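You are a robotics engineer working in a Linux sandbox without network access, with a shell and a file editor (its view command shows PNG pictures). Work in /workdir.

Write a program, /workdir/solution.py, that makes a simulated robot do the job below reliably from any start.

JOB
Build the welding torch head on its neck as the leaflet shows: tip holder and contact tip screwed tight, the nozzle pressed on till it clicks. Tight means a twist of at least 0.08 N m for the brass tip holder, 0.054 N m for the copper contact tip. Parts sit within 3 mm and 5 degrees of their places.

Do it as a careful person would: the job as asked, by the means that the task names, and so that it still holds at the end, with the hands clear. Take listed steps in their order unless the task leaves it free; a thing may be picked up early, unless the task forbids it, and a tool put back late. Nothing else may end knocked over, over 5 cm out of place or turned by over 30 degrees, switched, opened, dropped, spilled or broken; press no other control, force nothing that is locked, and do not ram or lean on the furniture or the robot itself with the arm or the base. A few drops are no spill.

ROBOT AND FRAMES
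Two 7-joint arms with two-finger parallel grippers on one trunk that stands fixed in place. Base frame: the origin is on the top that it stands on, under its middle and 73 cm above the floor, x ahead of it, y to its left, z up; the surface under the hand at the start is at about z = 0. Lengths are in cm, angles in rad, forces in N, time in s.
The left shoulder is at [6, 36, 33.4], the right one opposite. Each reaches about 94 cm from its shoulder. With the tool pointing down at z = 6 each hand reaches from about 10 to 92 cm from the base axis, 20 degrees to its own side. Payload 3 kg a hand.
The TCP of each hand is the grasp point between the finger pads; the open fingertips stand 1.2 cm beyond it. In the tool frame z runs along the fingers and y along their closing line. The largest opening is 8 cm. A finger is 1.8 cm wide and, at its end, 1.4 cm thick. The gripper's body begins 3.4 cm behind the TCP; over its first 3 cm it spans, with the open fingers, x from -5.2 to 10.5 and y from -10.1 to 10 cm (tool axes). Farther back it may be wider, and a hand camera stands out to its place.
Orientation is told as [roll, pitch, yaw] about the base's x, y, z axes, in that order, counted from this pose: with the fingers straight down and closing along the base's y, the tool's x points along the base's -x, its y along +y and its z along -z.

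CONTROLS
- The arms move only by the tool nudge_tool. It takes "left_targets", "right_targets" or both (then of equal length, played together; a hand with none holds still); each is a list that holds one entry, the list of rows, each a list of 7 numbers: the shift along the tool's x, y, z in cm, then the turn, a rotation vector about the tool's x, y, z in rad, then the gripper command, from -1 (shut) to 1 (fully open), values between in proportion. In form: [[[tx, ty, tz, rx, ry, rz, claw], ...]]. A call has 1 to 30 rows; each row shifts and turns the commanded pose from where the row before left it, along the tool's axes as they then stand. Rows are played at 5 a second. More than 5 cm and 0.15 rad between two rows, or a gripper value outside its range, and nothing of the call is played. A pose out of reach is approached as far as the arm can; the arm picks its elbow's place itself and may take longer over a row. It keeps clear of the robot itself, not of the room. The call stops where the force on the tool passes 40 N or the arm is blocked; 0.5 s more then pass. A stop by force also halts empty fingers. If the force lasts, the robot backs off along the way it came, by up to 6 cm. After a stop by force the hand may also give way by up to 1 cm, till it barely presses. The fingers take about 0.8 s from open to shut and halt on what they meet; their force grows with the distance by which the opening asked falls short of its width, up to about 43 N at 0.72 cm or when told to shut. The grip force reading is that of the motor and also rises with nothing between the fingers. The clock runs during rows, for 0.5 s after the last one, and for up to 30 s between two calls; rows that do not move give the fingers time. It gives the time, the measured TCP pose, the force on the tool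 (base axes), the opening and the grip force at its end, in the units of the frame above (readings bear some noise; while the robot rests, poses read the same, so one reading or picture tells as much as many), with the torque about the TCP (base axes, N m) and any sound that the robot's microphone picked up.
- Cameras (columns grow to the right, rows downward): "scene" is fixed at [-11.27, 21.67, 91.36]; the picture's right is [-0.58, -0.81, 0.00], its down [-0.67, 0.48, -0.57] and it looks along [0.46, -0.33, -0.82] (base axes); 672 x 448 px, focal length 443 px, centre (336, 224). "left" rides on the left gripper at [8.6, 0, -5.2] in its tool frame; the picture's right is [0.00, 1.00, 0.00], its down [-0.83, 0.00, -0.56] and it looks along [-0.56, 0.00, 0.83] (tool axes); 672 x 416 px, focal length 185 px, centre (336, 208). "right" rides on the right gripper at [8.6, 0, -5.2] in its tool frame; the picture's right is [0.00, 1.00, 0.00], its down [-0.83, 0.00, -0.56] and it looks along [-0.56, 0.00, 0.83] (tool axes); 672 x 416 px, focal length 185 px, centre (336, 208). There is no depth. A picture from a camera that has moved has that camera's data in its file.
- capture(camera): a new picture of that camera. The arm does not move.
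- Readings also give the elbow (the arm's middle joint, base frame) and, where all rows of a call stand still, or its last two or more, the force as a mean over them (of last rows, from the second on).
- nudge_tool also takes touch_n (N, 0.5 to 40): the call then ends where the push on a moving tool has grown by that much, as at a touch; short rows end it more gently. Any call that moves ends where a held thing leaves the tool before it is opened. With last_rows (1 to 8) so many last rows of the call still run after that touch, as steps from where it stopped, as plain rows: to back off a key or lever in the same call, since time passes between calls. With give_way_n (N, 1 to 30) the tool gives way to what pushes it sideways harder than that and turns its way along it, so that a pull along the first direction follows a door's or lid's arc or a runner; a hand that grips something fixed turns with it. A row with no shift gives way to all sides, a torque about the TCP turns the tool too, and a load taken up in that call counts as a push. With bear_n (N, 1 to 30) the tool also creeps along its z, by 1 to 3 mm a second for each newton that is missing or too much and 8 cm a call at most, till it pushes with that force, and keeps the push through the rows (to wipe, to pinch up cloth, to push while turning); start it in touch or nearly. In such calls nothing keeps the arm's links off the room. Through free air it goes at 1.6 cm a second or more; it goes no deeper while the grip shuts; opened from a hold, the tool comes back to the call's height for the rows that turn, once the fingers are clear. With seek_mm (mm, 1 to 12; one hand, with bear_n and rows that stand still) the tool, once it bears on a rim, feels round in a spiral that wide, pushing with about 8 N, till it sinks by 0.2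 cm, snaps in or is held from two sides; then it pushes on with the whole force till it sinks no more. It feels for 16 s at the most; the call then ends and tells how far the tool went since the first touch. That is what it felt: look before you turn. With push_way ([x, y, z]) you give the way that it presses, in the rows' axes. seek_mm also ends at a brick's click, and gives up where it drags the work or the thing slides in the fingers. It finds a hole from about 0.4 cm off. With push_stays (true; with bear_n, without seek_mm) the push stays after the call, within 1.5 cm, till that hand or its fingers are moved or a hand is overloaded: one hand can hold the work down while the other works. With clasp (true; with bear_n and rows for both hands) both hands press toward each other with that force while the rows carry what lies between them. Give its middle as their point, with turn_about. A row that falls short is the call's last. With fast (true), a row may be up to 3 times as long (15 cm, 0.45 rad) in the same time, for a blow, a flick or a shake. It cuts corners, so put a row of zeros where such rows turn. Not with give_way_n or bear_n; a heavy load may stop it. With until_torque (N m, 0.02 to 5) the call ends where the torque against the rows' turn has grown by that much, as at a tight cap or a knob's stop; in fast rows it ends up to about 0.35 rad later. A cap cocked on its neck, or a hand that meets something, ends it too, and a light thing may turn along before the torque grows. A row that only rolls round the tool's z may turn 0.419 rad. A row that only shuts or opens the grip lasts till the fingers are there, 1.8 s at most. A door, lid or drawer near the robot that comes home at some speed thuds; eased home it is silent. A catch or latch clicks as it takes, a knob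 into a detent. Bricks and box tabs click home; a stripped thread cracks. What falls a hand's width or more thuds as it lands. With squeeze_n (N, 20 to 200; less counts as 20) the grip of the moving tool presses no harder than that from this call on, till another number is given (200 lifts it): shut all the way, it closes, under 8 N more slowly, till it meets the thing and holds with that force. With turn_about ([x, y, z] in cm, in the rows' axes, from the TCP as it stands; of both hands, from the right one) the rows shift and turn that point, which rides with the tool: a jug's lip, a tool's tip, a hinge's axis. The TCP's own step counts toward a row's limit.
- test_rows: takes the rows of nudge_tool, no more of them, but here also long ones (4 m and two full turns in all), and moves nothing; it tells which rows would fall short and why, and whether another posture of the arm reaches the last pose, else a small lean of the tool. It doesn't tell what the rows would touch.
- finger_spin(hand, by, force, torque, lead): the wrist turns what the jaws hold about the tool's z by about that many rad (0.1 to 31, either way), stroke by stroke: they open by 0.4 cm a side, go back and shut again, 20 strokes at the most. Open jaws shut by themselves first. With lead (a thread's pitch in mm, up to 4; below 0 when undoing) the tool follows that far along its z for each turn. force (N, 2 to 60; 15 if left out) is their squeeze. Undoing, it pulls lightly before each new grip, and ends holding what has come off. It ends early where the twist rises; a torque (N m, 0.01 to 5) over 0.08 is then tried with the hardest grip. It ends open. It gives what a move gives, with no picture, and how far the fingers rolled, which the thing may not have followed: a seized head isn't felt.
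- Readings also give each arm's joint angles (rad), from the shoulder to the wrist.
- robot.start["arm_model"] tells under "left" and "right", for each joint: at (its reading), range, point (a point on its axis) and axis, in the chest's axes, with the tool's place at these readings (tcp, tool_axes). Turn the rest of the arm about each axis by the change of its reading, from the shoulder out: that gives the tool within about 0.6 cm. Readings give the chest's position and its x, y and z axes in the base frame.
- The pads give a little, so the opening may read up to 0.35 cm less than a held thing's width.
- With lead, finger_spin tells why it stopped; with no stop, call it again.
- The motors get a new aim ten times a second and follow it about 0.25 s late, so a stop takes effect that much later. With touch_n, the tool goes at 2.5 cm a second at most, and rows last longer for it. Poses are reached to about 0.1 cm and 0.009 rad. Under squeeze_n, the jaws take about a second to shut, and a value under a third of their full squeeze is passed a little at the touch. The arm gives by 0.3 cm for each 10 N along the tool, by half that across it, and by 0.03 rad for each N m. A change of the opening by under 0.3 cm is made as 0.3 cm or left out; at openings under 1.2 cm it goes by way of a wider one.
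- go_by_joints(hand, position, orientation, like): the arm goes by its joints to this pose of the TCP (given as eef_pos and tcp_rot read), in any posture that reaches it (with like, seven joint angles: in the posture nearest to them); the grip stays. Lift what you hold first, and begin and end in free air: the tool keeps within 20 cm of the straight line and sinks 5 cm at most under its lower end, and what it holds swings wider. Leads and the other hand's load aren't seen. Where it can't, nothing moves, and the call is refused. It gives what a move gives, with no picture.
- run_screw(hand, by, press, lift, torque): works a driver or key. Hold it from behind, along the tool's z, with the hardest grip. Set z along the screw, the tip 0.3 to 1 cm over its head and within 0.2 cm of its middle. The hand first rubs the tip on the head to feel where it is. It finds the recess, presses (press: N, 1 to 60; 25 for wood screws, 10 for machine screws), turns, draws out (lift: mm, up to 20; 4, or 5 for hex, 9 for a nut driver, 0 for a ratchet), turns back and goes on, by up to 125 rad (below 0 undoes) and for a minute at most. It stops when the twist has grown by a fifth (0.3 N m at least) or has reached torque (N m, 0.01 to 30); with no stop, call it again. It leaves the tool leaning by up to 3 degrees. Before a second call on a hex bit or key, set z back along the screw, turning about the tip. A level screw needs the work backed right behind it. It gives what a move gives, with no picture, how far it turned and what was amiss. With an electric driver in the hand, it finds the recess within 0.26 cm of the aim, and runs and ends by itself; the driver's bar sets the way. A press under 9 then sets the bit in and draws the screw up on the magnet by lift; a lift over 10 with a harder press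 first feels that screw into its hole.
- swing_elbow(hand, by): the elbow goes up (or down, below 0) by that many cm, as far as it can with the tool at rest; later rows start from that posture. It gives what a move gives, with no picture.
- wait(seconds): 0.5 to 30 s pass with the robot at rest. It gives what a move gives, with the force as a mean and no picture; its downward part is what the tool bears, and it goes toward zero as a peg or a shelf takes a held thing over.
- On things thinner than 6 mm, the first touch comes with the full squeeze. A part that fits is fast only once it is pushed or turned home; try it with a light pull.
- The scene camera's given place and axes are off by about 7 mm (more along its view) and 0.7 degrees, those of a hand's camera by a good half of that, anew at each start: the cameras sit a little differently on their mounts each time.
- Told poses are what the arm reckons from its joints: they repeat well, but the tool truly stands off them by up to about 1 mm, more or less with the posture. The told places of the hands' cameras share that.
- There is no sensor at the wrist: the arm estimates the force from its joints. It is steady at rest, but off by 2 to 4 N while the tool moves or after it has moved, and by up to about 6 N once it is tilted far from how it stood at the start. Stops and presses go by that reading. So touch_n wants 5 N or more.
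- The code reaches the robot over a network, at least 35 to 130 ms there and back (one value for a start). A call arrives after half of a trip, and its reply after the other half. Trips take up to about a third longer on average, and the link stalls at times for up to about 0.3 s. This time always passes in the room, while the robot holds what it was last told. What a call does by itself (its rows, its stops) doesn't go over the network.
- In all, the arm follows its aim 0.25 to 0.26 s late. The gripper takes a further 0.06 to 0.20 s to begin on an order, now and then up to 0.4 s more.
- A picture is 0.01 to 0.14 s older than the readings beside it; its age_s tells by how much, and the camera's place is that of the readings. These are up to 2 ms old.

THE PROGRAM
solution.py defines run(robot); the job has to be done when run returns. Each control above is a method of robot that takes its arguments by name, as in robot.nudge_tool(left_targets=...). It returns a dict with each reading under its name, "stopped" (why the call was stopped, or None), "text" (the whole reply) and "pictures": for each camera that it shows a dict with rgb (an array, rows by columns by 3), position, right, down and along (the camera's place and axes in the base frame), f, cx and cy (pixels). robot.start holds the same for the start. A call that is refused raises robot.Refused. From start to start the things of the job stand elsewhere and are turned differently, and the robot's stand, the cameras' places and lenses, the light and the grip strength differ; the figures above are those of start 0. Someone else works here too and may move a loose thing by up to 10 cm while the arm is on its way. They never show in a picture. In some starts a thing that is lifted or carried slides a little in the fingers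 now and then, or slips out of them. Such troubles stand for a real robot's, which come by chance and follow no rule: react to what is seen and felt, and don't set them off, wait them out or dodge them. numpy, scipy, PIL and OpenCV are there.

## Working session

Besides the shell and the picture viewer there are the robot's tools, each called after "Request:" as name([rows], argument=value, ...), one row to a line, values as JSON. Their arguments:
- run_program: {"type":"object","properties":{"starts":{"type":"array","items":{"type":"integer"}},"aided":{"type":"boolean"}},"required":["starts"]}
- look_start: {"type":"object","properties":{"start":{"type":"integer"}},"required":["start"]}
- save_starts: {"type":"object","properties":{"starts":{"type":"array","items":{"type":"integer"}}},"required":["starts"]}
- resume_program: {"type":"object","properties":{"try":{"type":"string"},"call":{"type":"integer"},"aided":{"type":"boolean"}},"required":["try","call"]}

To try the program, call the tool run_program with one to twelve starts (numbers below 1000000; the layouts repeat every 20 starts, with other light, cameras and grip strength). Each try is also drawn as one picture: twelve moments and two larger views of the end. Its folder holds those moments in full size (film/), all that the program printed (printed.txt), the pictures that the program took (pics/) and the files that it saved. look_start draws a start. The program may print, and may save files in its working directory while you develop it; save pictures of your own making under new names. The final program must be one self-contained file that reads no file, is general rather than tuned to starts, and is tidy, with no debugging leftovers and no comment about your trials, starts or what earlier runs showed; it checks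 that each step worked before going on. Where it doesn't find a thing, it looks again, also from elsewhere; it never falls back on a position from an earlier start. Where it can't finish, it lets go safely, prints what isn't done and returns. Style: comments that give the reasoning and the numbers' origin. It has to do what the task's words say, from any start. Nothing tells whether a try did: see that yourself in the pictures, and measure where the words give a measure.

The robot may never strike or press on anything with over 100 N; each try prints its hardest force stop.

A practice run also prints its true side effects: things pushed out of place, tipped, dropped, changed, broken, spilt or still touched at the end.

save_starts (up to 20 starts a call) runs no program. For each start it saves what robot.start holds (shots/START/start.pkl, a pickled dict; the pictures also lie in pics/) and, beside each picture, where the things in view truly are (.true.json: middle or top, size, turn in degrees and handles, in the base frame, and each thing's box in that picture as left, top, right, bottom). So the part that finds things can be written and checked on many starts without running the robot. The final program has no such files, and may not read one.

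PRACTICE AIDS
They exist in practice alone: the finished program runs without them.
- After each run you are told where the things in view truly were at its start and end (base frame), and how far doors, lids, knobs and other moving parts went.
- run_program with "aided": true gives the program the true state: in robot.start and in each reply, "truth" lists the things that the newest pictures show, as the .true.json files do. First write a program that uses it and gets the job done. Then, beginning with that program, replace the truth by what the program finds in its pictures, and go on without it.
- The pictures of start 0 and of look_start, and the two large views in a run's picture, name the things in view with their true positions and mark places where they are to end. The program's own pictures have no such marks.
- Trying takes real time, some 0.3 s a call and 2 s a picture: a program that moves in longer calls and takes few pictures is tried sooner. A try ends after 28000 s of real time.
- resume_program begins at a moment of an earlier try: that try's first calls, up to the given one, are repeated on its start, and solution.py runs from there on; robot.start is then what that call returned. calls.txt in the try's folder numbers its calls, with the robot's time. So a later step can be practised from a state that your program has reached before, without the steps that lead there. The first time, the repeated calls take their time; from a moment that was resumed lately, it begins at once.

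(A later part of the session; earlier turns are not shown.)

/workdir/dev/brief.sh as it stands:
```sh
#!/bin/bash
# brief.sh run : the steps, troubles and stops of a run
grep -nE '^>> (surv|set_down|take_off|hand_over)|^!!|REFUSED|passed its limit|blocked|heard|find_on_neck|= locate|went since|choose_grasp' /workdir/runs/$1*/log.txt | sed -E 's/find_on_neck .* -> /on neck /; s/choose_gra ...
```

Request:
run_program(starts=[0,3,9], aided=true)

```text
start 0: the program ran to its end; ended at 1072 s after 456 calls; force stops 0; side effects: none; picture: runs/043_start0/film.png
truly, at the start (base frame, cm): insulator ring middle [27.8, 2.9, 0.6], turned -118.0 degrees; gas diffuser middle [12.9, -3.3, 1.1], turned -131.0 degrees; brass tip holder middle [34.9, -13.9, 0.7], turned 74.0 degrees; copper contact tip middle [39.4, -22.5, 0.5], turned 16.0 degrees; gas nozzle middle [28.4, -23.5, 1.2], turned 87.0 degrees; torch head leaflet middle [55.4, -0.9, 13.3], turned -89.0 degrees; power board leaflet middle [62.4, -60.0, 13.3], turned -90.0 degrees; board relay middle [42.5, -42.9, 2.1], turned 0.0 degrees; striped capacitor middle [42.0, -36.5, 3.5], turned -90.0 degrees; board relay middle [35.5, -42.9, 2.1], turned 0.0 degrees; striped capacitor middle [35.0, -36.5, 3.5], turned 0.0 degrees; pink parts pad middle [35.0, -39.5, 0.6], turned -90.0 degrees; ring choke middle [28.0, -42.9, 2.6], turned 0.0 degrees; striped capacitor middle [28.0, -36.5, 3.5], turned 180.0 degrees
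truly, at the end (base frame, cm): insulator ring middle [37.0, -8.0, 7.6], turned -101.0 degrees; gas diffuser middle [37.0, -8.0, 9.3], turned 171.0 degrees; brass tip holder middle [37.0, -8.0, 9.5], turned 10.0 degrees; copper contact tip middle [37.0, -8.0, 11.7], turned -36.0 degrees; gas nozzle middle [37.0, -8.0, 9.5], turned -64.0 degrees; power board leaflet middle [62.4, -60.0, 13.3], turned -90.0 degrees; board relay middle [42.5, -42.9, 2.1], turned 0.0 degrees; striped capacitor middle [42.0, -36.5, 3.5], turned -90.0 degrees; board relay middle [35.5, -42.9, 2.1], turned 0.0 degrees
Attempt 1: the insulator ring is not where it was seen.
The torch head is built.

start 3: the program ran to its end; ended at 933 s after 396 calls; force stops 0; side effects: none; picture: runs/043_start3/film.png
truly, at the start (base frame, cm): insulator ring middle [35.2, -5.9, 0.6], turned 22.0 degrees; gas diffuser middle [27.0, -7.7, 1.1], turned 127.0 degrees; brass tip holder middle [35.0, 24.9, 0.7], turned -82.0 degrees; copper contact tip middle [44.6, 4.2, 0.5], turned 16.0 degrees; gas nozzle middle [19.5, -5.5, 1.2], turned -11.0 degrees; torch head leaflet middle [60.0, 8.1, 13.3], turned -84.0 degrees; striped capacitor middle [42.0, -21.5, 3.5], turned -90.0 degrees; board relay middle [42.5, -27.9, 2.1], turned 0.0 degrees; striped capacitor middle [35.0, -21.5, 3.5], turned 0.0 degrees; board relay middle [35.5, -27.9, 2.1], turned 0.0 degrees; pink parts pad middle [35.0, -24.5, 0.6], turned -90.0 degrees; power board leaflet middle [62.4, -45.0, 13.3], turned -90.0 degrees; striped capacitor middle [28.0, -21.5, 3.5], turned -180.0 degrees; ring choke middle [28.0, -27.9, 2.6], turned 0.0 degrees; contact tip rack middle [26.0, 0.5, 0.6], turned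 -90.0 degrees
truly, at the end (base frame, cm): copper contact tip middle [37.0, 7.0, 11.7], turned 35.0 degrees; gas nozzle middle [37.0, 7.0, 9.5], turned -61.0 degrees; power board leaflet middle [62.4, -45.0, 13.3], turned -90.0 degrees; grey parts pad middle [35.0, -65.5, 1.1], turned -90.0 degrees
The torch head is built.

start 9: the program ran to its end; ended at 1297 s after 546 calls; force stops 0; side effects: none; picture: runs/043_start9/film.png
truly, at the start (base frame, cm): insulator ring middle [37.8, -5.6, 0.6], turned -157.0 degrees; gas diffuser middle [30.3, -15.3, 1.1], turned 36.0 degrees; brass tip holder middle [35.6, -15.8, 0.7], turned 11.0 degrees; copper contact tip middle [27.7, -11.1, 0.9], turned 177.0 degrees; gas nozzle middle [22.6, 0.0, 1.2], turned -77.0 degrees; power board leaflet middle [57.4, -60.0, 13.3], turned -90.0 degrees; board relay middle [37.5, -42.9, 2.1], turned 0.0 degrees; striped capacitor middle [37.0, -36.5, 3.5], turned -90.0 degrees; board relay middle [30.5, -42.9, 2.1], turned 0.0 degrees; torch head leaflet middle [54.3, -5.9, 13.3], turned -93.0 degrees; striped capacitor middle [30.0, -36.5, 3.5], turned 0.0 degrees; pink parts pad middle [30.0, -39.5, 0.6], turned -90.0 degrees; ring choke middle [23.0, -42.9, 2.6], turned 0.0 degrees; striped capacitor middle [23.0, -36.5, 3.5], turned -180.0 degrees
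truly, at the end (base frame, cm): copper contact tip middle [32.0, -8.0, 11.6], turned -28.0 degrees; gas nozzle middle [32.0, -8.0, 9.5], turned -42.0 degrees; power board leaflet middle [57.4, -60.0, 13.3], turned -90.0 degrees; board relay middle [37.5, -42.9, 2.1], turned 0.0 degrees
Attempt 1: the insulator ring is not where it was seen.
Attempt 1: the gas nozzle slipped out of the fingers.
The torch head is built.
```

```bash
cd /workdir; cat /tmp/c1b.txt; for s in 0 3 9; do echo == $s; dev/brief.sh 043_start$s 130; grep -c "test " runs/043_start$s/log.txt; grep "test " runs/043_start$s/log.txt | grep -v "every row" | cut -c1-160 | head -5; done
```

```text
foot    ring --ssssssssss 0.6s hold --ssssssssss 0.7s diff --ssssssssss 0.8s tip --ssssssssss 0.7s nozz dddddddddddd 1.1s
behind  ring dfffffffffss 0.5s hold ddddssssssss 1.0s diff dfffpsssssss 0.5s tip ddddssssssss 1.0s nozz ddddddddpsss 1.9s
plate   ring dddfffffffff 1.3s hold dddddsssssss 2.1s diff dddfffpsssss 0.8s tip ddddddssssss 0.7s nozz dddddpssssss 1.0s
== 0
8:>> survey ()
51:  = locate ring[27.6  2.9  0.6] holder[ 34.7 -13.9   0.6] diffuser[12.7 -3.4  1.3] tip[ 39.2 -22.5   0.4] nozzle[ 28.2 -23.5   
90:!! Attempt 1: the insulator ring is not where it was seen.
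95:>> survey ()
116:  = locate ring[24.2 -2.1  0.7] holder[ 34.7 -14.    0.7] diffuser[12.7 -3.4  1.3] tip[ 39.1 -22.5   0.5] nozzle[ 28.3 -23.5  
129:  = ring [24.36 -2.07  0.59] right, fit [ 0. -0. -0.]
162:  = on neck ring@[36.97 -7.97  7.6 ]/[0. 0. 1.] 0.1s
189:  = holder [ 34.91 -13.96   0.66] left, pass [-0.  0. 73.]
210:>> hand_over (, left)
251:#199 r seek: it sank and  [-0.01, -0.01, 0.0]
260:  = on neck holder@[36.97 -7.96  9.98]/[-0.  0.  1.] 0.2s
276:  = on neck holder@[37.   -7.97  9.48]/[-0.    0.01  1.  ] 0.1s
297:  = diffuser [12.92 -3.31  1.05] left, fit [-0. 20. 30.]
332:  = on neck diffuser@[36.97 -7.97  9.33]/[ 0. -0.  1.] 0.2s
354:  = tip [ 39.39 -22.5    0.46] left, shift [ 0. 20. 16.]
373:>> set_down (, left)
401:  = tip [25.77  0.18  0.48] right, pass [ 0.  0. -1.]
420:>> hand_over (, right)
453:#351 l seek: it sank and  [-0.02, 0.01, 0.01]
462:  = on neck tip@[37.03 -7.97 11.99]/[-0.  0.  1.] 0.2s
480:  = on neck tip@[37.03 -7.99 11.56]/[-0.    0.01  1.  ] 0.2s
502:  = nozzle [ 28.39 -23.51   1.16] left, pass [ 0.  0. -2.]
521:>> hand_over (, left)
565:  = on neck nozzle@[36.96 -7.98 10.33]/[-0.01  0.    1.  ] 0.3s
572:#445 r [37.02, -7.9, 10.38] heard: snap
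581:  = on neck nozzle@[36.98 -7.94  9.36]/[0.01 0.01 1.  ] 0.3s
586:!! The torch head is built.
13
#167 test l left hand would fall short: row 4, 5, 6, 7, 8, 9, 10, 11, 12, 13, 14, 15 (row 4: joint 7 at its end (1 is at the shoulder); short by 1.2 cm 
#402 test l left hand would fall short: row 10, 11, 12, 13, 14, 15, 16, 17, 18, 19, 20, 21, 22, 23 (row 10: the arm would meet the robot's body; short b
== 3
8:>> survey ()
51:  = locate ring[35.  -5.8  0.7] holder[34.9 25.   0.7] diffuser[26.9 -7.7  1.2] tip[44.5  4.3  0.5] nozzle[19.4 -5.4  1.3] 22s
93:  = ring [35.13 -5.89  0.57] left, fit [ 0. -0. 30.]
127:  = on neck ring@[36.93  6.95  7.6 ]/[-0.  0.  1.] 0.2s
153:  = holder [35.04 24.95  0.66] right, pass [ 0.  0. 99.]
168:  = holder [35.02 24.96  0.72] right, pass [ -0.   0. -82.]
187:>> hand_over (, right)
228:#175 l seek: it sank and  [-0.01, 0.01, 0.0]
237:  = on neck holder@[36.98  6.99  9.99]/[-0.01 -0.01  1.  ] 0.2s
255:  = on neck holder@[37.02  6.98  9.42]/[-0. -0.  1.] 0.2s
271:  = diffuser [26.94 -7.73  1.11] left, fit [ 0. -0. 45.]
304:  = on neck diffuser@[36.95  6.95  9.37]/[-0. -0.  1.] 0.2s
326:  = tip [44.6   4.18  0.44] left, pass [ 0.  0. 15.]
345:>> hand_over (, left)
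380:#291 r seek: it sank and  [-0.01, -0.02, 0.0]
389:  = on neck tip@[37.08  7.03 11.99]/[-0.01  0.    1.  ] 0.3s
407:  = on neck tip@[37.09  7.03 11.6 ]/[-0.01  0.    1.  ] 0.2s
432:  = nozzle [19.46 -5.51  1.18] left, pass [   0.   -0. -101.]
451:>> hand_over (, left)
492:  = on neck nozzle@[37.07  7.09 10.26]/[0.01 0.   1.  ] 0.3s
499:#385 r [37.09, 7.08, 10.22] heard: snap
508:  = on neck nozzle@[37.07  7.06  9.39]/[0.   0.01 1.  ] 0.3s
513:!! The torch head is built.
10
#90 test l left hand would fall short: row 8, 9, 10, 11, 12, 13, 14, 15, 16, 17, 18, 19, 20 (row 8: the arm would meet the robot's body; short by 0.6 c
#143 test r right hand would fall short: row 4, 5, 6, 7, 8, 9, 10, 11, 12, 13, 14, 15 (row 4: joint 7 at its end (1 is at the shoulder); short by 0.8 cm
== 9
8:>> survey ()
51:  = locate ring[37.7 -5.6  0.6] holder[ 35.5 -15.9   0.7] diffuser[ 30.2 -15.4   1.1] tip[ 27.5 -11.1   0.9] nozzle[22.5 -0.   
88:!! Attempt 1: the insulator ring is not where it was seen.
93:>> survey ()
114:  = locate ring[40.3  4.   0.5] holder[ 35.4 -15.9   0.6] diffuser[ 30.1 -15.4   1.1] tip[ 27.6 -11.1   0.9] nozzle[22.4 -0.1 
127:  = ring [40.43  4.03  0.57] right, fit [-0. -0.  0.]
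160:  = on neck ring@[31.97 -7.94  7.58]/[-0.  0.  1.] 0.1s
186:  = holder [ 35.56 -15.86   0.69] left, shift [-0. 20. -1.]
201:  = holder [ 35.56 -15.86   0.65] left, shift [-0. 20. -0.]
218:>> set_down (, left)
250:  = holder [27.74 10.09  0.67] right, pass [  0.  -0. -91.]
269:>> hand_over (, right)
309:#236 l seek: it sank and  [-0.02, 0.02, -0.03]
318:  = on neck holder@[32.04 -8.    9.97]/[0. 0. 1.] 0.2s
336:  = on neck holder@[32.03 -7.98  9.45]/[-0.   -0.01  1.  ] 0.2s
352:  = diffuser [ 30.28 -15.31   1.08] left, fit [ -0.  -0. 105.]
387:  = on neck diffuser@[31.98 -8.02  9.35]/[-0. -0.  1.] 0.2s
409:  = tip [ 27.66 -11.11   0.83] left, shift [  0.  33. 176.]
428:>> set_down (, left)
460:  = tip [28.08 10.04  0.47] right, pass [  0.   0. -91.]
479:>> hand_over (, right)
515:#392 l seek: it sank and  [0.02, 0.01, -0.11]
524:  = on neck tip@[32.03 -7.99 11.99]/[-0.  0.  1.] 0.2s
542:  = on neck tip@[32.01 -8.   11.59]/[-0. -0.  1.] 0.3s
564:  = nozzle [22.57 -0.01  1.2 ] left, pass [   0.   -0. -167.]
583:>> hand_over (, left)
587:!! Attempt 1: the gas nozzle slipped out of the fingers.
593:>> survey ()
614:  = locate nozzle[25.7  2.8  1.1] 9s
633:  = nozzle [25.73  2.82  1.22] right, pass [   0.    0. -111.]
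652:>> hand_over (, right)
695:  = on neck nozzle@[31.98 -8.   10.29]/[-0.01 -0.    1.  ] 0.3s
702:#535 l [32.09, -8.05, 10.2] heard: snap
711:  = on neck nozzle@[31.99 -8.01  9.37]/[-0.01 -0.    1.  ] 0.3s
716:!! The torch head is built.
16
#282 test l left hand would fall short: row 6, 7, 8, 9, 10, 11, 12 (row 6: joint 7 at its end (1 is at the shoulder); short by 0.2 cm and 0.07 rad; anot
#443 test l left hand would fall short: row 13, 14, 15, 16, 17, 18, 19, 20, 21, 22, 23 (row 13: joint 7 at its end (1 is at the shoulder); short by 0.8 
#493 test r right hand would fall short: row 7, 8, 9, 10, 11, 12, 13, 14, 15, 16, 17 (row 7: joint 7 at its end (1 is at the shoulder); short by 0.8 cm 
```

View /workdir/runs/043_start9/film.png

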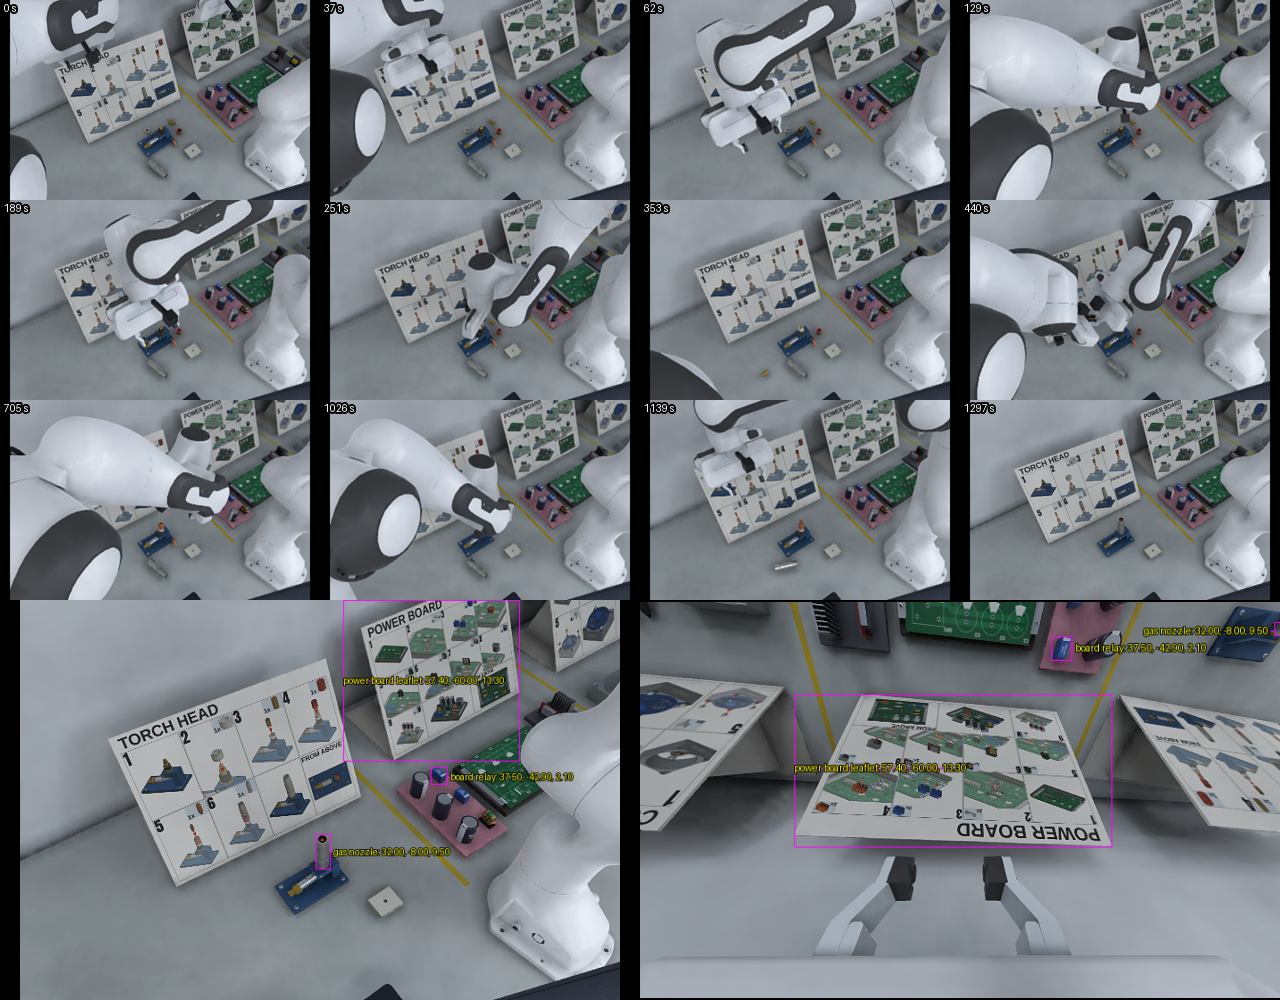

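Request:
run_program(starts=[102,105,106,115,119,110], aided=true)

```text
start 102: the program ran to its end; ended at 1034 s after 426 calls; force stops 0; side effects: none; picture: runs/044_start102/film.png
truly, at the start (base frame, cm): insulator ring middle [30.5, 1.2, 0.6], turned -146.0 degrees; gas diffuser middle [42.2, -4.6, 1.1], turned 65.0 degrees; brass tip holder middle [41.3, 8.7, 0.7], turned -170.0 degrees; copper contact tip middle [36.4, 4.9, 0.5], turned 145.0 degrees; gas nozzle middle [23.5, 2.0, 1.2], turned 180.0 degrees; torch head leaflet middle [60.4, 2.8, 13.3], turned -87.0 degrees; striped capacitor middle [42.0, -36.5, 3.5], turned -90.0 degrees; striped capacitor middle [35.0, -36.5, 3.5], turned 0.0 degrees; board relay middle [42.5, -42.9, 2.1], turned 0.0 degrees; board relay middle [35.5, -42.9, 2.1], turned 0.0 degrees; pink parts pad middle [35.0, -39.5, 0.6], turned -90.0 degrees
truly, at the end (base frame, cm): copper contact tip middle [37.0, -8.0, 11.7], turned -18.0 degrees; gas nozzle middle [37.1, -8.0, 9.5], turned -119.0 degrees; power board leaflet middle [62.4, -60.0, 13.3], turned -90.0 degrees; board relay middle [42.5, -42.9, 2.1], turned 0.0 degrees; striped capacitor middle [42.0, -36.5, 3.5], turned -90.0 degrees; board relay middle [35.5, -42.9, 2.1], turned 0.0 degrees
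The torch head is built.

start 105: the program ran to its end; ended at 954 s after 415 calls; force stops 0; side effects: none; picture: runs/044_start105/film.png
truly, at the start (base frame, cm): insulator ring middle [18.1, 2.1, 0.6], turned 102.0 degrees; gas diffuser middle [31.3, 34.5, 1.1], turned -42.0 degrees; brass tip holder middle [24.6, 20.3, 0.7], turned -61.0 degrees; copper contact tip middle [29.6, 16.7, 0.5], turned 170.0 degrees; gas nozzle middle [18.6, 10.3, 1.2], turned 1.0 degrees; torch head leaflet middle [53.4, 20.9, 13.3], turned -92.0 degrees; striped capacitor middle [42.0, -16.5, 3.5], turned -90.0 degrees; striped capacitor middle [35.0, -16.5, 3.5], turned 0.0 degrees; contact tip rack middle [26.0, 5.5, 0.6], turned -90.0 degrees
truly, at the end (base frame, cm): insulator ring middle [37.0, 12.0, 7.6], turned 85.0 degrees; gas diffuser middle [31.3, 34.5, 1.1], turned -42.0 degrees; brass tip holder middle [24.6, 20.3, 0.7], turned -61.0 degrees; copper contact tip middle [29.6, 16.7, 0.5], turned 170.0 degrees; gas nozzle middle [18.6, 10.3, 1.2], turned 1.0 degrees; power board leaflet middle [62.4, -40.0, 13.3], turned -90.0 degrees; grey parts pad middle [35.0, -60.5, 1.1], turned -90.0 degrees; fan housing middle [36.0, -80.5, 2.1], turned -90.0 degrees
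Attempt 1: the insulator ring does not show.
Attempt 2: the insulator ring does not show.
Attempt 3: the insulator ring does not show.
Attempt 4: the insulator ring does not show.
Attempt 5: no hand can get at the insulator ring.
Attempt 6: the insulator ring does not show.
Attempt 7: the insulator ring does not show.
Attempt 8: the insulator ring does not show.
Attempt 9: the insulator ring does not show.
Attempt 10: the insulator ring does not show.
Attempt 11: the insulator ring does not show.
Attempt 12: the insulator ring does not show.
Attempt 13: the insulator ring does not show.
Attempt 14: the insulator ring does not show.
Attempt 15: the insulator ring does not show.
Not fitted: insulator ring, tip holder, gas diffuser, contact tip, gas nozzle.

start 106: the program ran to its end; ended at 1055 s after 460 calls; force stops 0; side effects: none; picture: runs/044_start106/film.png
truly, at the start (base frame, cm): insulator ring middle [18.1, -2.2, 0.6], turned 22.0 degrees; gas diffuser middle [27.9, -10.0, 1.1], turned 56.0 degrees; brass tip holder middle [24.9, 7.8, 0.7], turned -111.0 degrees; copper contact tip middle [24.3, 2.1, 0.5], turned -138.0 degrees; gas nozzle middle [14.2, 7.3, 1.2], turned -34.0 degrees; torch head leaflet middle [52.9, 5.3, 13.3], turned -86.0 degrees; striped capacitor middle [37.0, -31.5, 3.5], turned -90.0 degrees; striped capacitor middle [30.0, -31.5, 3.5], turned 0.0 degrees; board relay middle [37.5, -37.9, 2.1], turned 0.0 degrees; striped capacitor middle [23.0, -31.5, 3.5], turned -180.0 degrees; contact tip rack middle [21.0, -9.5, 0.6], turned -90.0 degrees
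truly, at the end (base frame, cm): copper contact tip middle [32.0, -3.0, 11.6], turned -16.0 degrees; gas nozzle middle [32.0, -3.0, 9.5], turned -118.0 degrees; power board leaflet middle [57.4, -55.0, 13.3], turned -90.0 degrees
Attempt 1: the insulator ring is not where it was seen.
The torch head is built.

start 115: the program ran to its end; ended at 1044 s after 458 calls; force stops 0; side effects: none; picture: runs/044_start115/film.png
truly, at the start (base frame, cm): insulator ring middle [23.2, 10.5, 0.6], turned -83.0 degrees; gas diffuser middle [41.9, 8.8, 1.1], turned 106.0 degrees; brass tip holder middle [25.4, -8.3, 0.7], turned 74.0 degrees; copper contact tip middle [20.4, -9.1, 0.5], turned -127.0 degrees; gas nozzle middle [45.2, -13.7, 1.2], turned -62.0 degrees; torch head leaflet middle [61.5, -3.9, 13.3], turned -89.0 degrees; striped capacitor middle [42.0, -36.5, 3.5], turned -90.0 degrees; striped capacitor middle [35.0, -36.5, 3.5], turned 0.0 degrees; board relay middle [42.5, -42.9, 2.1], turned 0.0 degrees; board relay middle [35.5, -42.9, 2.1], turned 0.0 degrees; pink parts pad middle [35.0, -39.5, 0.6], turned -90.0 degrees; contact tip rack middle [26.0, -14.5, 0.6], turned -90.0 degrees
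truly, at the end (base frame, cm): insulator ring middle [37.0, -8.0, 7.6], turned -54.0 degrees; gas diffuser middle [37.0, -8.0, 9.3], turned 135.0 degrees; brass tip holder middle [37.0, -8.0, 9.5], turned 20.0 degrees; copper contact tip middle [37.0, -8.0, 11.7], turned 29.0 degrees; gas nozzle middle [37.1, -8.0, 9.5], turned -47.0 degrees; power board leaflet middle [62.4, -60.0, 13.3], turned -90.0 degrees; board relay middle [42.5, -42.9, 2.1], turned 0.0 degrees; striped capacitor middle [42.0, -36.5, 3.5], turned -90.0 degrees; board relay middle [35.5, -42.9, 2.1], turned 0.0 degrees
The torch head is built.

start 119: the program ran to its end; ended at 796 s after 371 calls; force stops 0; side effects: none; picture: runs/044_start119/film.png
truly, at the start (base frame, cm): insulator ring middle [21.7, 35.7, 0.6], turned 90.0 degrees; gas diffuser middle [30.9, 13.8, 1.1], turned 46.0 degrees; brass tip holder middle [31.6, 6.8, 0.7], turned -180.0 degrees; copper contact tip middle [38.8, -3.2, 0.5], turned 119.0 degrees; gas nozzle middle [12.9, 5.8, 1.2], turned 30.0 degrees; torch head leaflet middle [58.7, 17.1, 13.3], turned -95.0 degrees; striped capacitor middle [42.0, -16.5, 3.5], turned -90.0 degrees; striped capacitor middle [35.0, -16.5, 3.5], turned 0.0 degrees; contact tip rack middle [26.0, 5.5, 0.6], turned -90.0 degrees; board relay middle [42.5, -22.9, 2.1], turned 0.0 degrees; striped capacitor middle [28.0, -16.5, 3.5], turned -180.0 degrees; pink parts pad middle [35.0, -19.5, 0.6], turned -90.0 degrees; board relay middle [35.5, -22.9, 2.1], turned 0.0 degrees
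truly, at the end (base frame, cm): insulator ring middle [21.7, 35.7, 0.6], turned 90.0 degrees; gas diffuser middle [30.9, 13.8, 1.1], turned 46.0 degrees; brass tip holder middle [31.6, 6.8, 0.7], turned -180.0 degrees; copper contact tip middle [38.8, -3.2, 0.5], turned 119.0 degrees; gas nozzle middle [12.9, 5.8, 1.2], turned 30.0 degrees; power board leaflet middle [62.4, -40.0, 13.3], turned -90.0 degrees; grey parts pad middle [35.0, -60.5, 1.1], turned -90.0 degrees; fan housing middle [36.0, -80.5, 2.1], turned -90.0 degrees
Attempt 1: the right arm finds no clear way.
Attempt 2: the right arm finds no clear way.
Attempt 3: the insulator ring is not where it was seen.
Attempt 4: the insulator ring does not show.
Attempt 5: the insulator ring is not where it was seen.
Attempt 6: the insulator ring does not show.
Attempt 7: the insulator ring does not show.
Attempt 8: the insulator ring does not show.
Attempt 9: the insulator ring does not show.
Attempt 10: the insulator ring does not show.
Attempt 11: the insulator ring does not show.
Attempt 12: the insulator ring does not show.
Attempt 13: the insulator ring does not show.
Attempt 14: the insulator ring does not show.
Attempt 15: the insulator ring does not show.
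Not fitted: insulator ring, tip holder, gas diffuser, contact tip, gas nozzle.

start 110: the program ran to its end; ended at 1068 s after 460 calls; force stops 0; side effects: none; picture: runs/044_start110/film.png
truly, at the start (base frame, cm): insulator ring middle [34.7, 23.9, 0.6], turned 117.0 degrees; gas diffuser middle [25.8, -3.8, 1.1], turned -11.0 degrees; brass tip holder middle [24.4, 22.4, 0.7], turned -123.0 degrees; copper contact tip middle [40.7, 1.9, 0.5], turned -86.0 degrees; gas nozzle middle [13.8, 19.3, 1.2], turned 30.0 degrees; torch head leaflet middle [57.8, 14.4, 13.3], turned -99.0 degrees; striped capacitor middle [42.0, -16.5, 3.5], turned -90.0 degrees; striped capacitor middle [35.0, -16.5, 3.5], turned 0.0 degrees; contact tip rack middle [26.0, 5.5, 0.6], turned -90.0 degrees; board relay middle [42.5, -22.9, 2.1], turned 0.0 degrees; pink parts pad middle [35.0, -19.5, 0.6], turned -90.0 degrees; striped capacitor middle [28.0, -16.5, 3.5], turned 180.0 degrees; board relay middle [35.5, -22.9, 2.1], turned 0.0 degrees
truly, at the end (base frame, cm): gas nozzle middle [37.1, 12.0, 9.5], turned -61.0 degrees; power board leaflet middle [62.4, -40.0, 13.3], turned -90.0 degrees; grey parts pad middle [35.0, -60.5, 1.1], turned -90.0 degrees; fan housing middle [36.0, -80.5, 2.1], turned -90.0 degrees
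The torch head is built.
```

```bash
cd /workdir; dev/brief.sh 044_start105 130 | head -14; sed -n '/>> inspect/,/Attempt 1/p' runs/044_start105/log.txt | head -70 | sed -E 's/(capture [a-z]+) .*(ring [^ ]+ [^ ]+ [^ ]+).*/\1 \2/' | cut -c1-170
```

```text
8:>> survey ()
51:  = locate ring[17.9  2.   0.9] holder[24.4 20.4  0.5] diffuser[31.1 34.7  1. ] tip[29.5 16.7  0.4] nozzle[18.5 10.3  1.3] 18s
93:  = ring [18.16  2.04  0.61] right, fit [-0.  0. 45.]
129:  = on neck None 0.1s
131:>> survey ()
152:  = locate ringNone holder[24.5 20.2  0.7] diffuser[31.1 34.5  1.1] tip[29.5 16.6  0.5] nozzle[18.5 10.3  1.3] 15s
153:!! Attempt 1: the insulator ring does not show.
157:>> survey ()
177:  = locate ringNone holder[24.4 20.2  0.8] diffuser[31.1 34.5  1.1] tip[29.4 16.7  0.5] nozzle[18.5 10.3  1.3] 13s
178:!! Attempt 2: the insulator ring does not show.
182:>> survey ()
202:  = locate ringNone holder[24.4 20.3  0.5] diffuser[31.1 34.6  1. ] tip[29.5 16.7  0.4] nozzle[18.5 10.3  1.3] 13s
203:!! Attempt 3: the insulator ring does not show.
208:>> survey ()
>> inspect (, insulator ring)
#69 nudge l t 143.3 [36.89, 11.96, 21.04] [0.0, 0.002, -0.497] op 8.01 F [-0.8, -0.4, -0.5] targets=4 
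#70 go_by l t 147.0 [18.91, 2.05, 21.05] [0.005, -0.002, -3.141] op 8.01 F [0.3, -1.1, -0.5] 
#71 nudge l t 149.3 [18.89, 2.02, 5.88] [0.005, -0.002, -3.14] op 8.01 F [-0.1, -0.1, -0.5] targets=9 
#72 nudge l t 150.1 [18.89, 2.02, 5.89] [0.005, -0.002, -3.14] op 8.01 F [-0.2, -0.1, -0.4] targets=1 
#73 capture left ring [18.1, 2.1, 0.6]/0
#74 nudge l t 152.2 [18.96, 1.99, 21.0] [0.0, -0.002, -3.139] op 8.01 F [0.7, -0.4, -0.6] targets=7 
#75 go_by l t 158.0 [17.19, 1.31, 20.99] [0.002, -0.002, 0.787] op 8.01 F [-0.3, -0.5, -0.4] 
#76 nudge l t 160.8 [17.16, 1.29, 5.89] [0.0, -0.002, 0.785] op 8.01 F [-0.3, 1.4, -0.3] targets=9 
#77 nudge l t 161.6 [17.16, 1.29, 5.89] [0.0, -0.002, 0.785] op 8.01 F [-0.3, 1.3, -0.3] targets=1 
#78 capture left ring [18.1, 2.1, 0.6]/0
  = shows (v78, ring@[18.16  2.04  0.62]/[0.01 0.02 1.  ]) -> True 0.0s
  = settle (ring@[18.16  2.04  0.62]/[0.01 0.02 1.  ], (v73, v78)) -> ring@[18.16  2.04  0.61]/[0. 0. 1.] 0.1s
>> straddle (, insulator ring, (v73, v78))
  = choose_grasp (, ring@[18.16  2.04  0.61]/[0. 0. 1.]) -> (right, fit p[18.16  2.04  1.36] rpy[-0.  0. 45.] op3.3 c0.00) 0.5s
#79 nudge l t 164.4 [17.17, 1.32, 21.03] [0.0, -0.002, 0.785] op 8.01 F [-0.9, -1.3, -1.5] targets=7 
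#80 go_by l t 168.7 [41.41, 55.32, 41.8] [0.003, -0.012, 0.004] op 8.01 F [-0.8, -0.5, -1.8] 
#81 go_by l t 171.4 [54.95, 62.12, 37.76] [-0.033, 0.059, -0.082] op 8.01 F [-0.2, -1.1, -0.1] 
#82 go_by r t 174.2 [41.36, -55.32, 41.84] [-0.01, -0.011, -0.003] op 7.95 F [0.9, -0.8, -2.7] 
#83 go_by r t 177.9 [18.17, 2.04, 20.98] [0.0, -0.003, 0.785] op 7.95 F [1.6, -0.9, -1.7] 
#84 nudge r t 180.2 [18.12, 2.03, 4.84] [0.002, -0.003, 0.787] op 7.95 F [1.7, -2.3, -1.8] targets=9 
#85 nudge r t 181.8 [18.12, 2.03, 4.84] [0.002, -0.003, 0.787] op 3.33 F [1.7, -2.3, -1.7] targets=1 
#86 capture right ring [18.1, 2.1, 0.6]/0
  = shows (v86, ring@[18.16  2.04  0.61]/[0. 0. 1.]) -> True 0.0s
  = settle (ring@[18.16  2.04  0.61]/[0. 0. 1.], (v73, v78, v86)) -> ring@[18.11  2.04  0.58]/[-0.  0.  1.] 0.1s
#87 nudge r t 183.3 [18.15, 2.04, 4.34] [0.002, -0.003, 0.787] op 3.33 F [1.8, -1.8, -2.1] targets=4 
#88 nudge r t 186.2 [18.11, 2.08, 1.34] [0.002, -0.003, 0.787] op 3.33 F [1.6, -1.0, -0.5] targets=12 touch_n=7.0 
#89 capture right ring [18.1, 2.1, 0.6]/0
  = shows (v89, ring@[18.11  2.04  0.58]/[-0.  0.  1.]) -> True 0.0s
  = settle (ring@[18.11  2.04  0.58]/[-0.  0.  1.], (v73, v78, v86, v89)) -> ring@[18.11  2.04  0.58]/[0. 0. 1.] 0.1s
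#90 nudge r t 187.8 [18.11, 2.08, 1.34] [0.002, -0.003, 0.787] op 3.33 F [1.6, -1.1, -0.5] targets=4 
#91 nudge r t 189.1 [18.11, 2.08, 1.33] [0.002, -0.003, 0.787] op 1.9 F [1.4, -0.9, -0.4] targets=1 squeeze=25 
  = grip ring@[18.11  2.04  0.58]/[0. 0. 1.] held ring@[ 0.03 -0.    0.76]/[-0.  0. -1.]
#92 nudge r t 190.3 [18.12, 2.03, 4.82] [0.002, -0.003, 0.785] op 1.9 F [1.4, -1.3, -1.9] targets=3 
>> put_on (, right)
#93 test r every row is in reach
#94 nudge r t 193.7 [37.03, 12.03, 12.22] [0.002, -0.004, 0.499] op 1.9 F [1.2, -1.2, -2.4] targets=14 
#95 nudge r t 195.1 [37.02, 12.03, 12.22] [0.002, -0.004, 0.499] op 1.9 F [1.0, -2.2, -2.3] targets=4 
#96 capture right ring [37.0, 12.0, 11.5]/0
  = refit_held (ring@[37.   12.02 11.46]/[ 0. -0.  1.], v96, [37.02 12.03 12.22], [[-0.88 -0.48  0.  ] [-0.48  0.88  0.  ] [-0.    0.   -1.  ]) -> ring@[37.   12.02 11.46
#97 nudge r t 196.6 [37.02, 11.99, 11.01] [0.002, -0.004, 0.501] op 1.9 F [1.6, 0.1, -1.2] targets=4 
#98 nudge r t 199.6 [37.03, 11.98, 8.33] [0.002, -0.004, 0.499] op 1.9 F [1.8, -0.5, -0.3] targets=13 touch_n=7.0 stopped in row 12 (right hand): the force on the tool ch
#99 nudge r t 200.6 [37.04, 11.98, 8.33] [0.002, -0.004, 0.499] op 3.5 F [2.3, -0.3, -0.8] targets=1 
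#100 nudge r t 201.5 [37.02, 11.99, 10.23] [0.002, -0.004, 0.499] op 3.5 F [0.9, -0.4, -2.3] targets=2 
#101 nudge r t 202.5 [37.03, 11.99, 10.23] [0.002, -0.004, 0.499] op 6.02 F [0.8, -0.6, -2.4] targets=1 
#102 nudge r t 203.8 [37.02, 11.99, 10.09] [0.002, -0.004, 0.499] op 6.02 F [0.2, -1.6, -0.8] targets=4 
#103 nudge r t 207.2 [36.99, 12.0, 10.1] [0.003, 0.0, -0.799] op 6.02 F [3.4, -0.7, -1.7] targets=14 
#104 capture right ring [37.0, 12.0, 7.6]/0
#105 nudge r t 210.6 [37.0, 12.03, 10.01] [0.0, -0.004, 0.501] op 6.02 F [0.7, 0.4, -1.1] targets=14 
#106 capture right ring [37.0, 12.0, 7.6]/0
  = find_on_neck (ring@[37.   11.99  7.6 ]/[0. 0. 1.], (v104, v106)) -> None 0.1s
>> inspect (, insulator ring)
>> survey ()
#107 nudge r t 212.4 [37.02, 11.99, 21.01] [0.0, -0.004, 0.501] op 6.02 F [0.9, -1.6, -1.7] targets=5 
#108 go_by r t 213.9 [19.96, 0.98, 29.99] [0.002, 0.588, -0.003] op 6.02 F [1.2, -0.6, -0.7] 
#109 nudge r t 215.3 [19.95, 1.01, 30.0] [0.0, 0.592, -0.004] op 6.02 F [0.8, -1.0, -0.7] targets=4 
#110 nudge r t 216.2 [19.95, 1.01, 29.99] [0.0, 0.592, -0.004] op 8.01 F [0.7, -0.9, -0.8] targets=1 
#111 capture right ring [37.0, 12.0, 7.6]/0
#112 nudge r t 219.1 [37.0, -13.02, 29.99] [0.0, 0.592, -0.004] op 8.01 F [2.2, 0.0, 0.5] targets=11 
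#113 capture right ring [37.0, 12.0, 7.6]/0
#114 nudge r t 221.3 [33.95, -25.0, 30.01] [-0.002, -0.002, 0.0] op 8.01 F [-0.9, -1.7, -1.9] targets=8 
#115 capture right ring [37.0, 12.0, 7.6]/0
#116 go_by r t 223.8 [41.32, -55.37, 41.8] [-0.005, -0.012, -0.002] op 8.01 F [2.1, -0.3, -1.4] 
#117 go_by r t 226.6 [54.94, -62.17, 37.74] [0.031, 0.054, 0.084] op 8.01 F [1.7, 0.2, -2.6] 
#118 go_by l t 229.3 [41.44, 55.28, 41.8] [0.007, -0.007, 0.002] op 8.01 F [-0.5, -0.1, -0.8] 
#119 go_by l t 232.4 [19.98, -0.99, 29.99] [-0.002, 0.59, 0.0] op 8.01 F [-0.1, -0.3, -0.5] 
#120 nudge l t 233.8 [20.02, -0.98, 29.99] [-0.004, 0.59, 0.0] op 8.01 F [-0.1, -0.2, -0.4] targets=4 
#121 nudge l t 234.5 [20.02, -0.98, 29.99] [-0.004, 0.59, 0.0] op 8.01 F [-0.2, -0.4, -0.4] targets=1 
#122 capture left ring [37.0, 12.0, 7.6]/0
#123 nudge l t 237.4 [36.98, 13.06, 30.04] [-0.004, 0.59, 0.0] op 8.01 F [-0.9, 0.1, -0.8] targets=11 
```

```bash
cd /workdir; dev/brief.sh 044_start119 130 | head -14; sed -n '/>> inspect/,/Attempt 3/p' runs/044_start119/log.txt | head -75 | sed -E 's/(capture [a-z]+) .*(ring [^ ]+ [^ ]+ [^ ]+).*/\1 \2/; s/ op .*//' | cut -c1-200
```

```text
8:>> survey ()
51:  = locate ring[21.6 35.5  0.8] holder[31.5  6.8  0.7] diffuser[30.7 13.8  1.5] tip[38.6 -3.2  0.7] nozzle[12.7  5.6  1.4] 22s
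85:#74 go_by_joints REFUSED [22.6 35.7 35. ] it found no way there; nothing moved
86:#75 go_by_joints REFUSED [22.6 35.7 35. ] it found no way there; nothing moved
96:#85 go_by_joints REFUSED [22.6 35.7 35. ] it found no way there; nothing moved
97:#86 go_by_joints REFUSED [22.6 35.7 35. ] it found no way there; nothing moved
105:!! Attempt 1: the right arm finds no clear way.
109:#94 go_by_joints REFUSED [22.6 35.7 21. ] it found no way there; nothing moved
110:#95 go_by_joints REFUSED [22.6 35.7 21. ] it found no way there; nothing moved
111:#96 go_by_joints REFUSED [22.6 35.7 21. ] it found no way there; nothing moved
112:#97 go_by_joints REFUSED [22.6 35.7 35. ] it found no way there; nothing moved
113:#98 go_by_joints REFUSED [22.6 35.7 35. ] it found no way there; nothing moved
115:#100 go_by_joints REFUSED [22.6 35.7 35. ] it found no way there; nothing moved
116:#101 go_by_joints REFUSED [22.6 35.7 35. ] it found no way there; nothing moved
>> inspect (, insulator ring)
#69 nudge l t 145.2 [37.1, 11.88, 21.04] [-0.003, -0.002, -0.499]
#70 go_by l t 147.9 [41.35, 55.31, 41.88] [0.002, -0.014, -0.004]
#71 go_by l t 150.7 [54.91, 62.1, 37.81] [-0.035, 0.057, -0.082]
#72 go_by r t 153.4 [41.37, -55.31, 41.86] [-0.007, -0.005, -0.003]
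#73 go_by r t 157.2 [25.97, 17.88, 35.02] [-0.004, 0.002, -2.986]
#74 go_by_joints REFUSED [22.6 35.7 35. ] it found no way there; nothing moved
#75 go_by_joints REFUSED [22.6 35.7 35. ] it found no way there; nothing moved
#76 test r right hand would fall short: row 4, 5, 6, 7, 8 (row 4: the arm would meet the other arm; short by 2.4 cm and 0.0 rad; no clear posture reach
#77 test r right hand would fall short: row 4, 5, 6, 7, 8 (row 4: the arm would meet the other arm; short by 3.8 cm and 0.0 rad; no clear posture reach
#78 test r right hand would fall short: row 4, 5, 6, 7, 8 (row 4: the arm would meet the other arm; short by 3.5 cm and 0.0 rad; no clear posture reach
#79 test r right hand would fall short: row 4, 5, 6, 7 (row 4: the arm would meet the other arm; short by 4.6 cm and 0.0 rad; no clear posture reaches 
#80 test r right hand would fall short: row 4, 5, 6, 7 (row 4: the arm would meet the other arm; short by 5.8 cm and 0.0 rad; no clear posture reaches 
#81 test r right hand would fall short: row 3, 4, 5, 6 (row 3: the arm would meet the other arm; short by 1.3 cm and 0.0 rad; no clear posture reaches 
#82 test r right hand would fall short: row 4, 5, 6 (row 4: the arm would meet the other arm; short by 1.7 cm and 0.0 rad; no clear posture reaches the
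#83 go_by r t 161.7 [41.34, -55.34, 41.88] [-0.002, -0.014, -0.004]
#84 go_by r t 165.6 [26.03, 17.82, 35.03] [0.005, 0.004, -2.988]
#85 go_by_joints REFUSED [22.6 35.7 35. ] it found no way there; nothing moved
#86 go_by_joints REFUSED [22.6 35.7 35. ] it found no way there; nothing moved
#87 test r right hand would fall short: row 4, 5, 6, 7, 8 (row 4: the arm would meet the other arm; short by 2.4 cm and 0.0 rad; no clear posture reach
#88 test r right hand would fall short: row 4, 5, 6, 7, 8 (row 4: the arm would meet the other arm; short by 3.8 cm and 0.0 rad; no clear posture reach
#89 test r right hand would fall short: row 4, 5, 6, 7, 8 (row 4: the arm would meet the other arm; short by 3.5 cm and 0.0 rad; no clear posture reach
#90 test r right hand would fall short: row 4, 5, 6, 7 (row 4: the arm would meet the other arm; short by 4.6 cm and 0.0 rad; no clear posture reaches 
#91 test r right hand would fall short: row 4, 5, 6, 7 (row 4: the arm would meet the other arm; short by 5.8 cm and 0.0 rad; no clear posture reaches 
#92 test r right hand would fall short: row 3, 4, 5, 6 (row 3: the arm would meet the other arm; short by 1.3 cm and 0.0 rad; no clear posture reaches 
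#93 test r right hand would fall short: row 4, 5, 6 (row 4: the arm would meet the other arm; short by 1.7 cm and 0.0 rad; no clear posture reaches the
!! Attempt 1: the right arm finds no clear way.
>> recover ()
>> fit (, insulator ring)
>> inspect (, insulator ring)
#94 go_by_joints REFUSED [22.6 35.7 21. ] it found no way there; nothing moved
#95 go_by_joints REFUSED [22.6 35.7 21. ] it found no way there; nothing moved
#96 go_by_joints REFUSED [22.6 35.7 21. ] it found no way there; nothing moved
#97 go_by_joints REFUSED [22.6 35.7 35. ] it found no way there; nothing moved
#98 go_by_joints REFUSED [22.6 35.7 35. ] it found no way there; nothing moved
#99 go_by r t 168.4 [26.03, 17.81, 35.05] [0.004, 0.004, -2.99]
#100 go_by_joints REFUSED [22.6 35.7 35. ] it found no way there; nothing moved
#101 go_by_joints REFUSED [22.6 35.7 35. ] it found no way there; nothing moved
#102 test r right hand would fall short: row 4, 5, 6, 7 (row 4: the arm would meet the other arm; short by 6.1 cm and 0.0 rad; no clear posture reaches 
#103 test r right hand would fall short: row 4, 5, 6, 7 (row 4: the arm would meet the other arm; short by 6.1 cm and 0.0 rad; no clear posture reaches 
#104 test r right hand would fall short: row 4, 5, 6, 7 (row 4: the arm would meet the other arm; short by 6.1 cm and 0.0 rad; no clear posture reaches 
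#105 test r right hand would fall short: row 4, 5, 6, 7 (row 4: the arm would meet the other arm; short by 6.1 cm and 0.0 rad; no clear posture reaches 
#106 test r right hand would fall short: row 4, 5, 6, 7 (row 4: the arm would meet the other arm; short by 5.8 cm and 0.0 rad; no clear posture reaches 
#107 test r right hand would fall short: row 3, 4, 5, 6 (row 3: the arm would meet the other arm; short by 1.3 cm and 0.0 rad; no clear posture reaches 
#108 test r right hand would fall short: row 4, 5, 6 (row 4: the arm would meet the other arm; short by 1.7 cm and 0.0 rad; no clear posture reaches the
#109 go_by r t 172.9 [41.32, -55.34, 41.81] [-0.002, -0.012, -0.002]
#110 go_by r t 176.6 [26.02, 17.83, 35.05] [-0.004, 0.0, -2.986]
#111 go_by_joints REFUSED [22.6 35.7 35. ] it found no way there; nothing moved
#112 go_by_joints REFUSED [22.6 35.7 35. ] it found no way there; nothing moved
#113 test r right hand would fall short: row 4, 5, 6, 7 (row 4: the arm would meet the other arm; short by 6.1 cm and 0.0 rad; no clear posture reaches 
#114 test r right hand would fall short: row 4, 5, 6, 7 (row 4: the arm would meet the other arm; short by 6.1 cm and 0.0 rad; no clear posture reaches 
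#115 test r right hand would fall short: row 4, 5, 6, 7 (row 4: the arm would meet the other arm; short by 6.1 cm and 0.0 rad; no clear posture reaches 
#116 test r right hand would fall short: row 4, 5, 6, 7 (row 4: the arm would meet the other arm; short by 6.1 cm and 0.0 rad; no clear posture reaches 
#117 test r right hand would fall short: row 4, 5, 6, 7 (row 4: the arm would meet the other arm; short by 5.8 cm and 0.0 rad; no clear posture reaches 
#118 test r right hand would fall short: row 3, 4, 5, 6 (row 3: the arm would meet the other arm; short by 1.3 cm and 0.0 rad; no clear posture reaches 
#119 test r right hand would fall short: row 4, 5, 6 (row 4: the arm would meet the other arm; short by 1.7 cm and 0.0 rad; no clear posture reaches the
!! Attempt 2: the right arm finds no clear way.
>> recover ()
>> fit (, insulator ring)
>> inspect (, insulator ring)
!! Attempt 3: the insulator ring is not where it was seen.
>> inspect (, insulator ring)
>> survey ()
#120 go_by r t 182.5 [20.0, 1.02, 30.02] [0.002, 0.592, 0.002]
#121 nudge r t 183.9 [19.99, 1.03, 30.02] [0.002, 0.592, 0.003]
#122 nudge r t 184.7 [20.0, 1.03, 30.02] [0.002, 0.592, 0.003]
#123 capture right ring [21.7, 35.7, 0.6]/0
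#124 nudge r t 187.6 [36.99, -13.04, 30.03] [0.002, 0.592, 0.003]
#125 capture right ring [21.7, 35.7, 0.6]/0
#126 nudge r t 189.8 [33.98, -24.99, 29.96] [0.0, -0.002, -0.002]
#127 capture right ring [21.7, 35.7, 0.6]/0
#128 go_by r t 192.5 [41.39, -55.34, 41.86] [-0.004, -0.009, -0.003]
#129 go_by r t 195.3 [54.95, -62.12, 37.81] [0.033, 0.052, 0.087]
#130 go_by l t 198.0 [41.39, 55.3, 41.87] [0.005, -0.01, 0.0]
#131 go_by l t 201.2 [19.98, -1.04, 30.0] [0.003, 0.592, 0.005]
```

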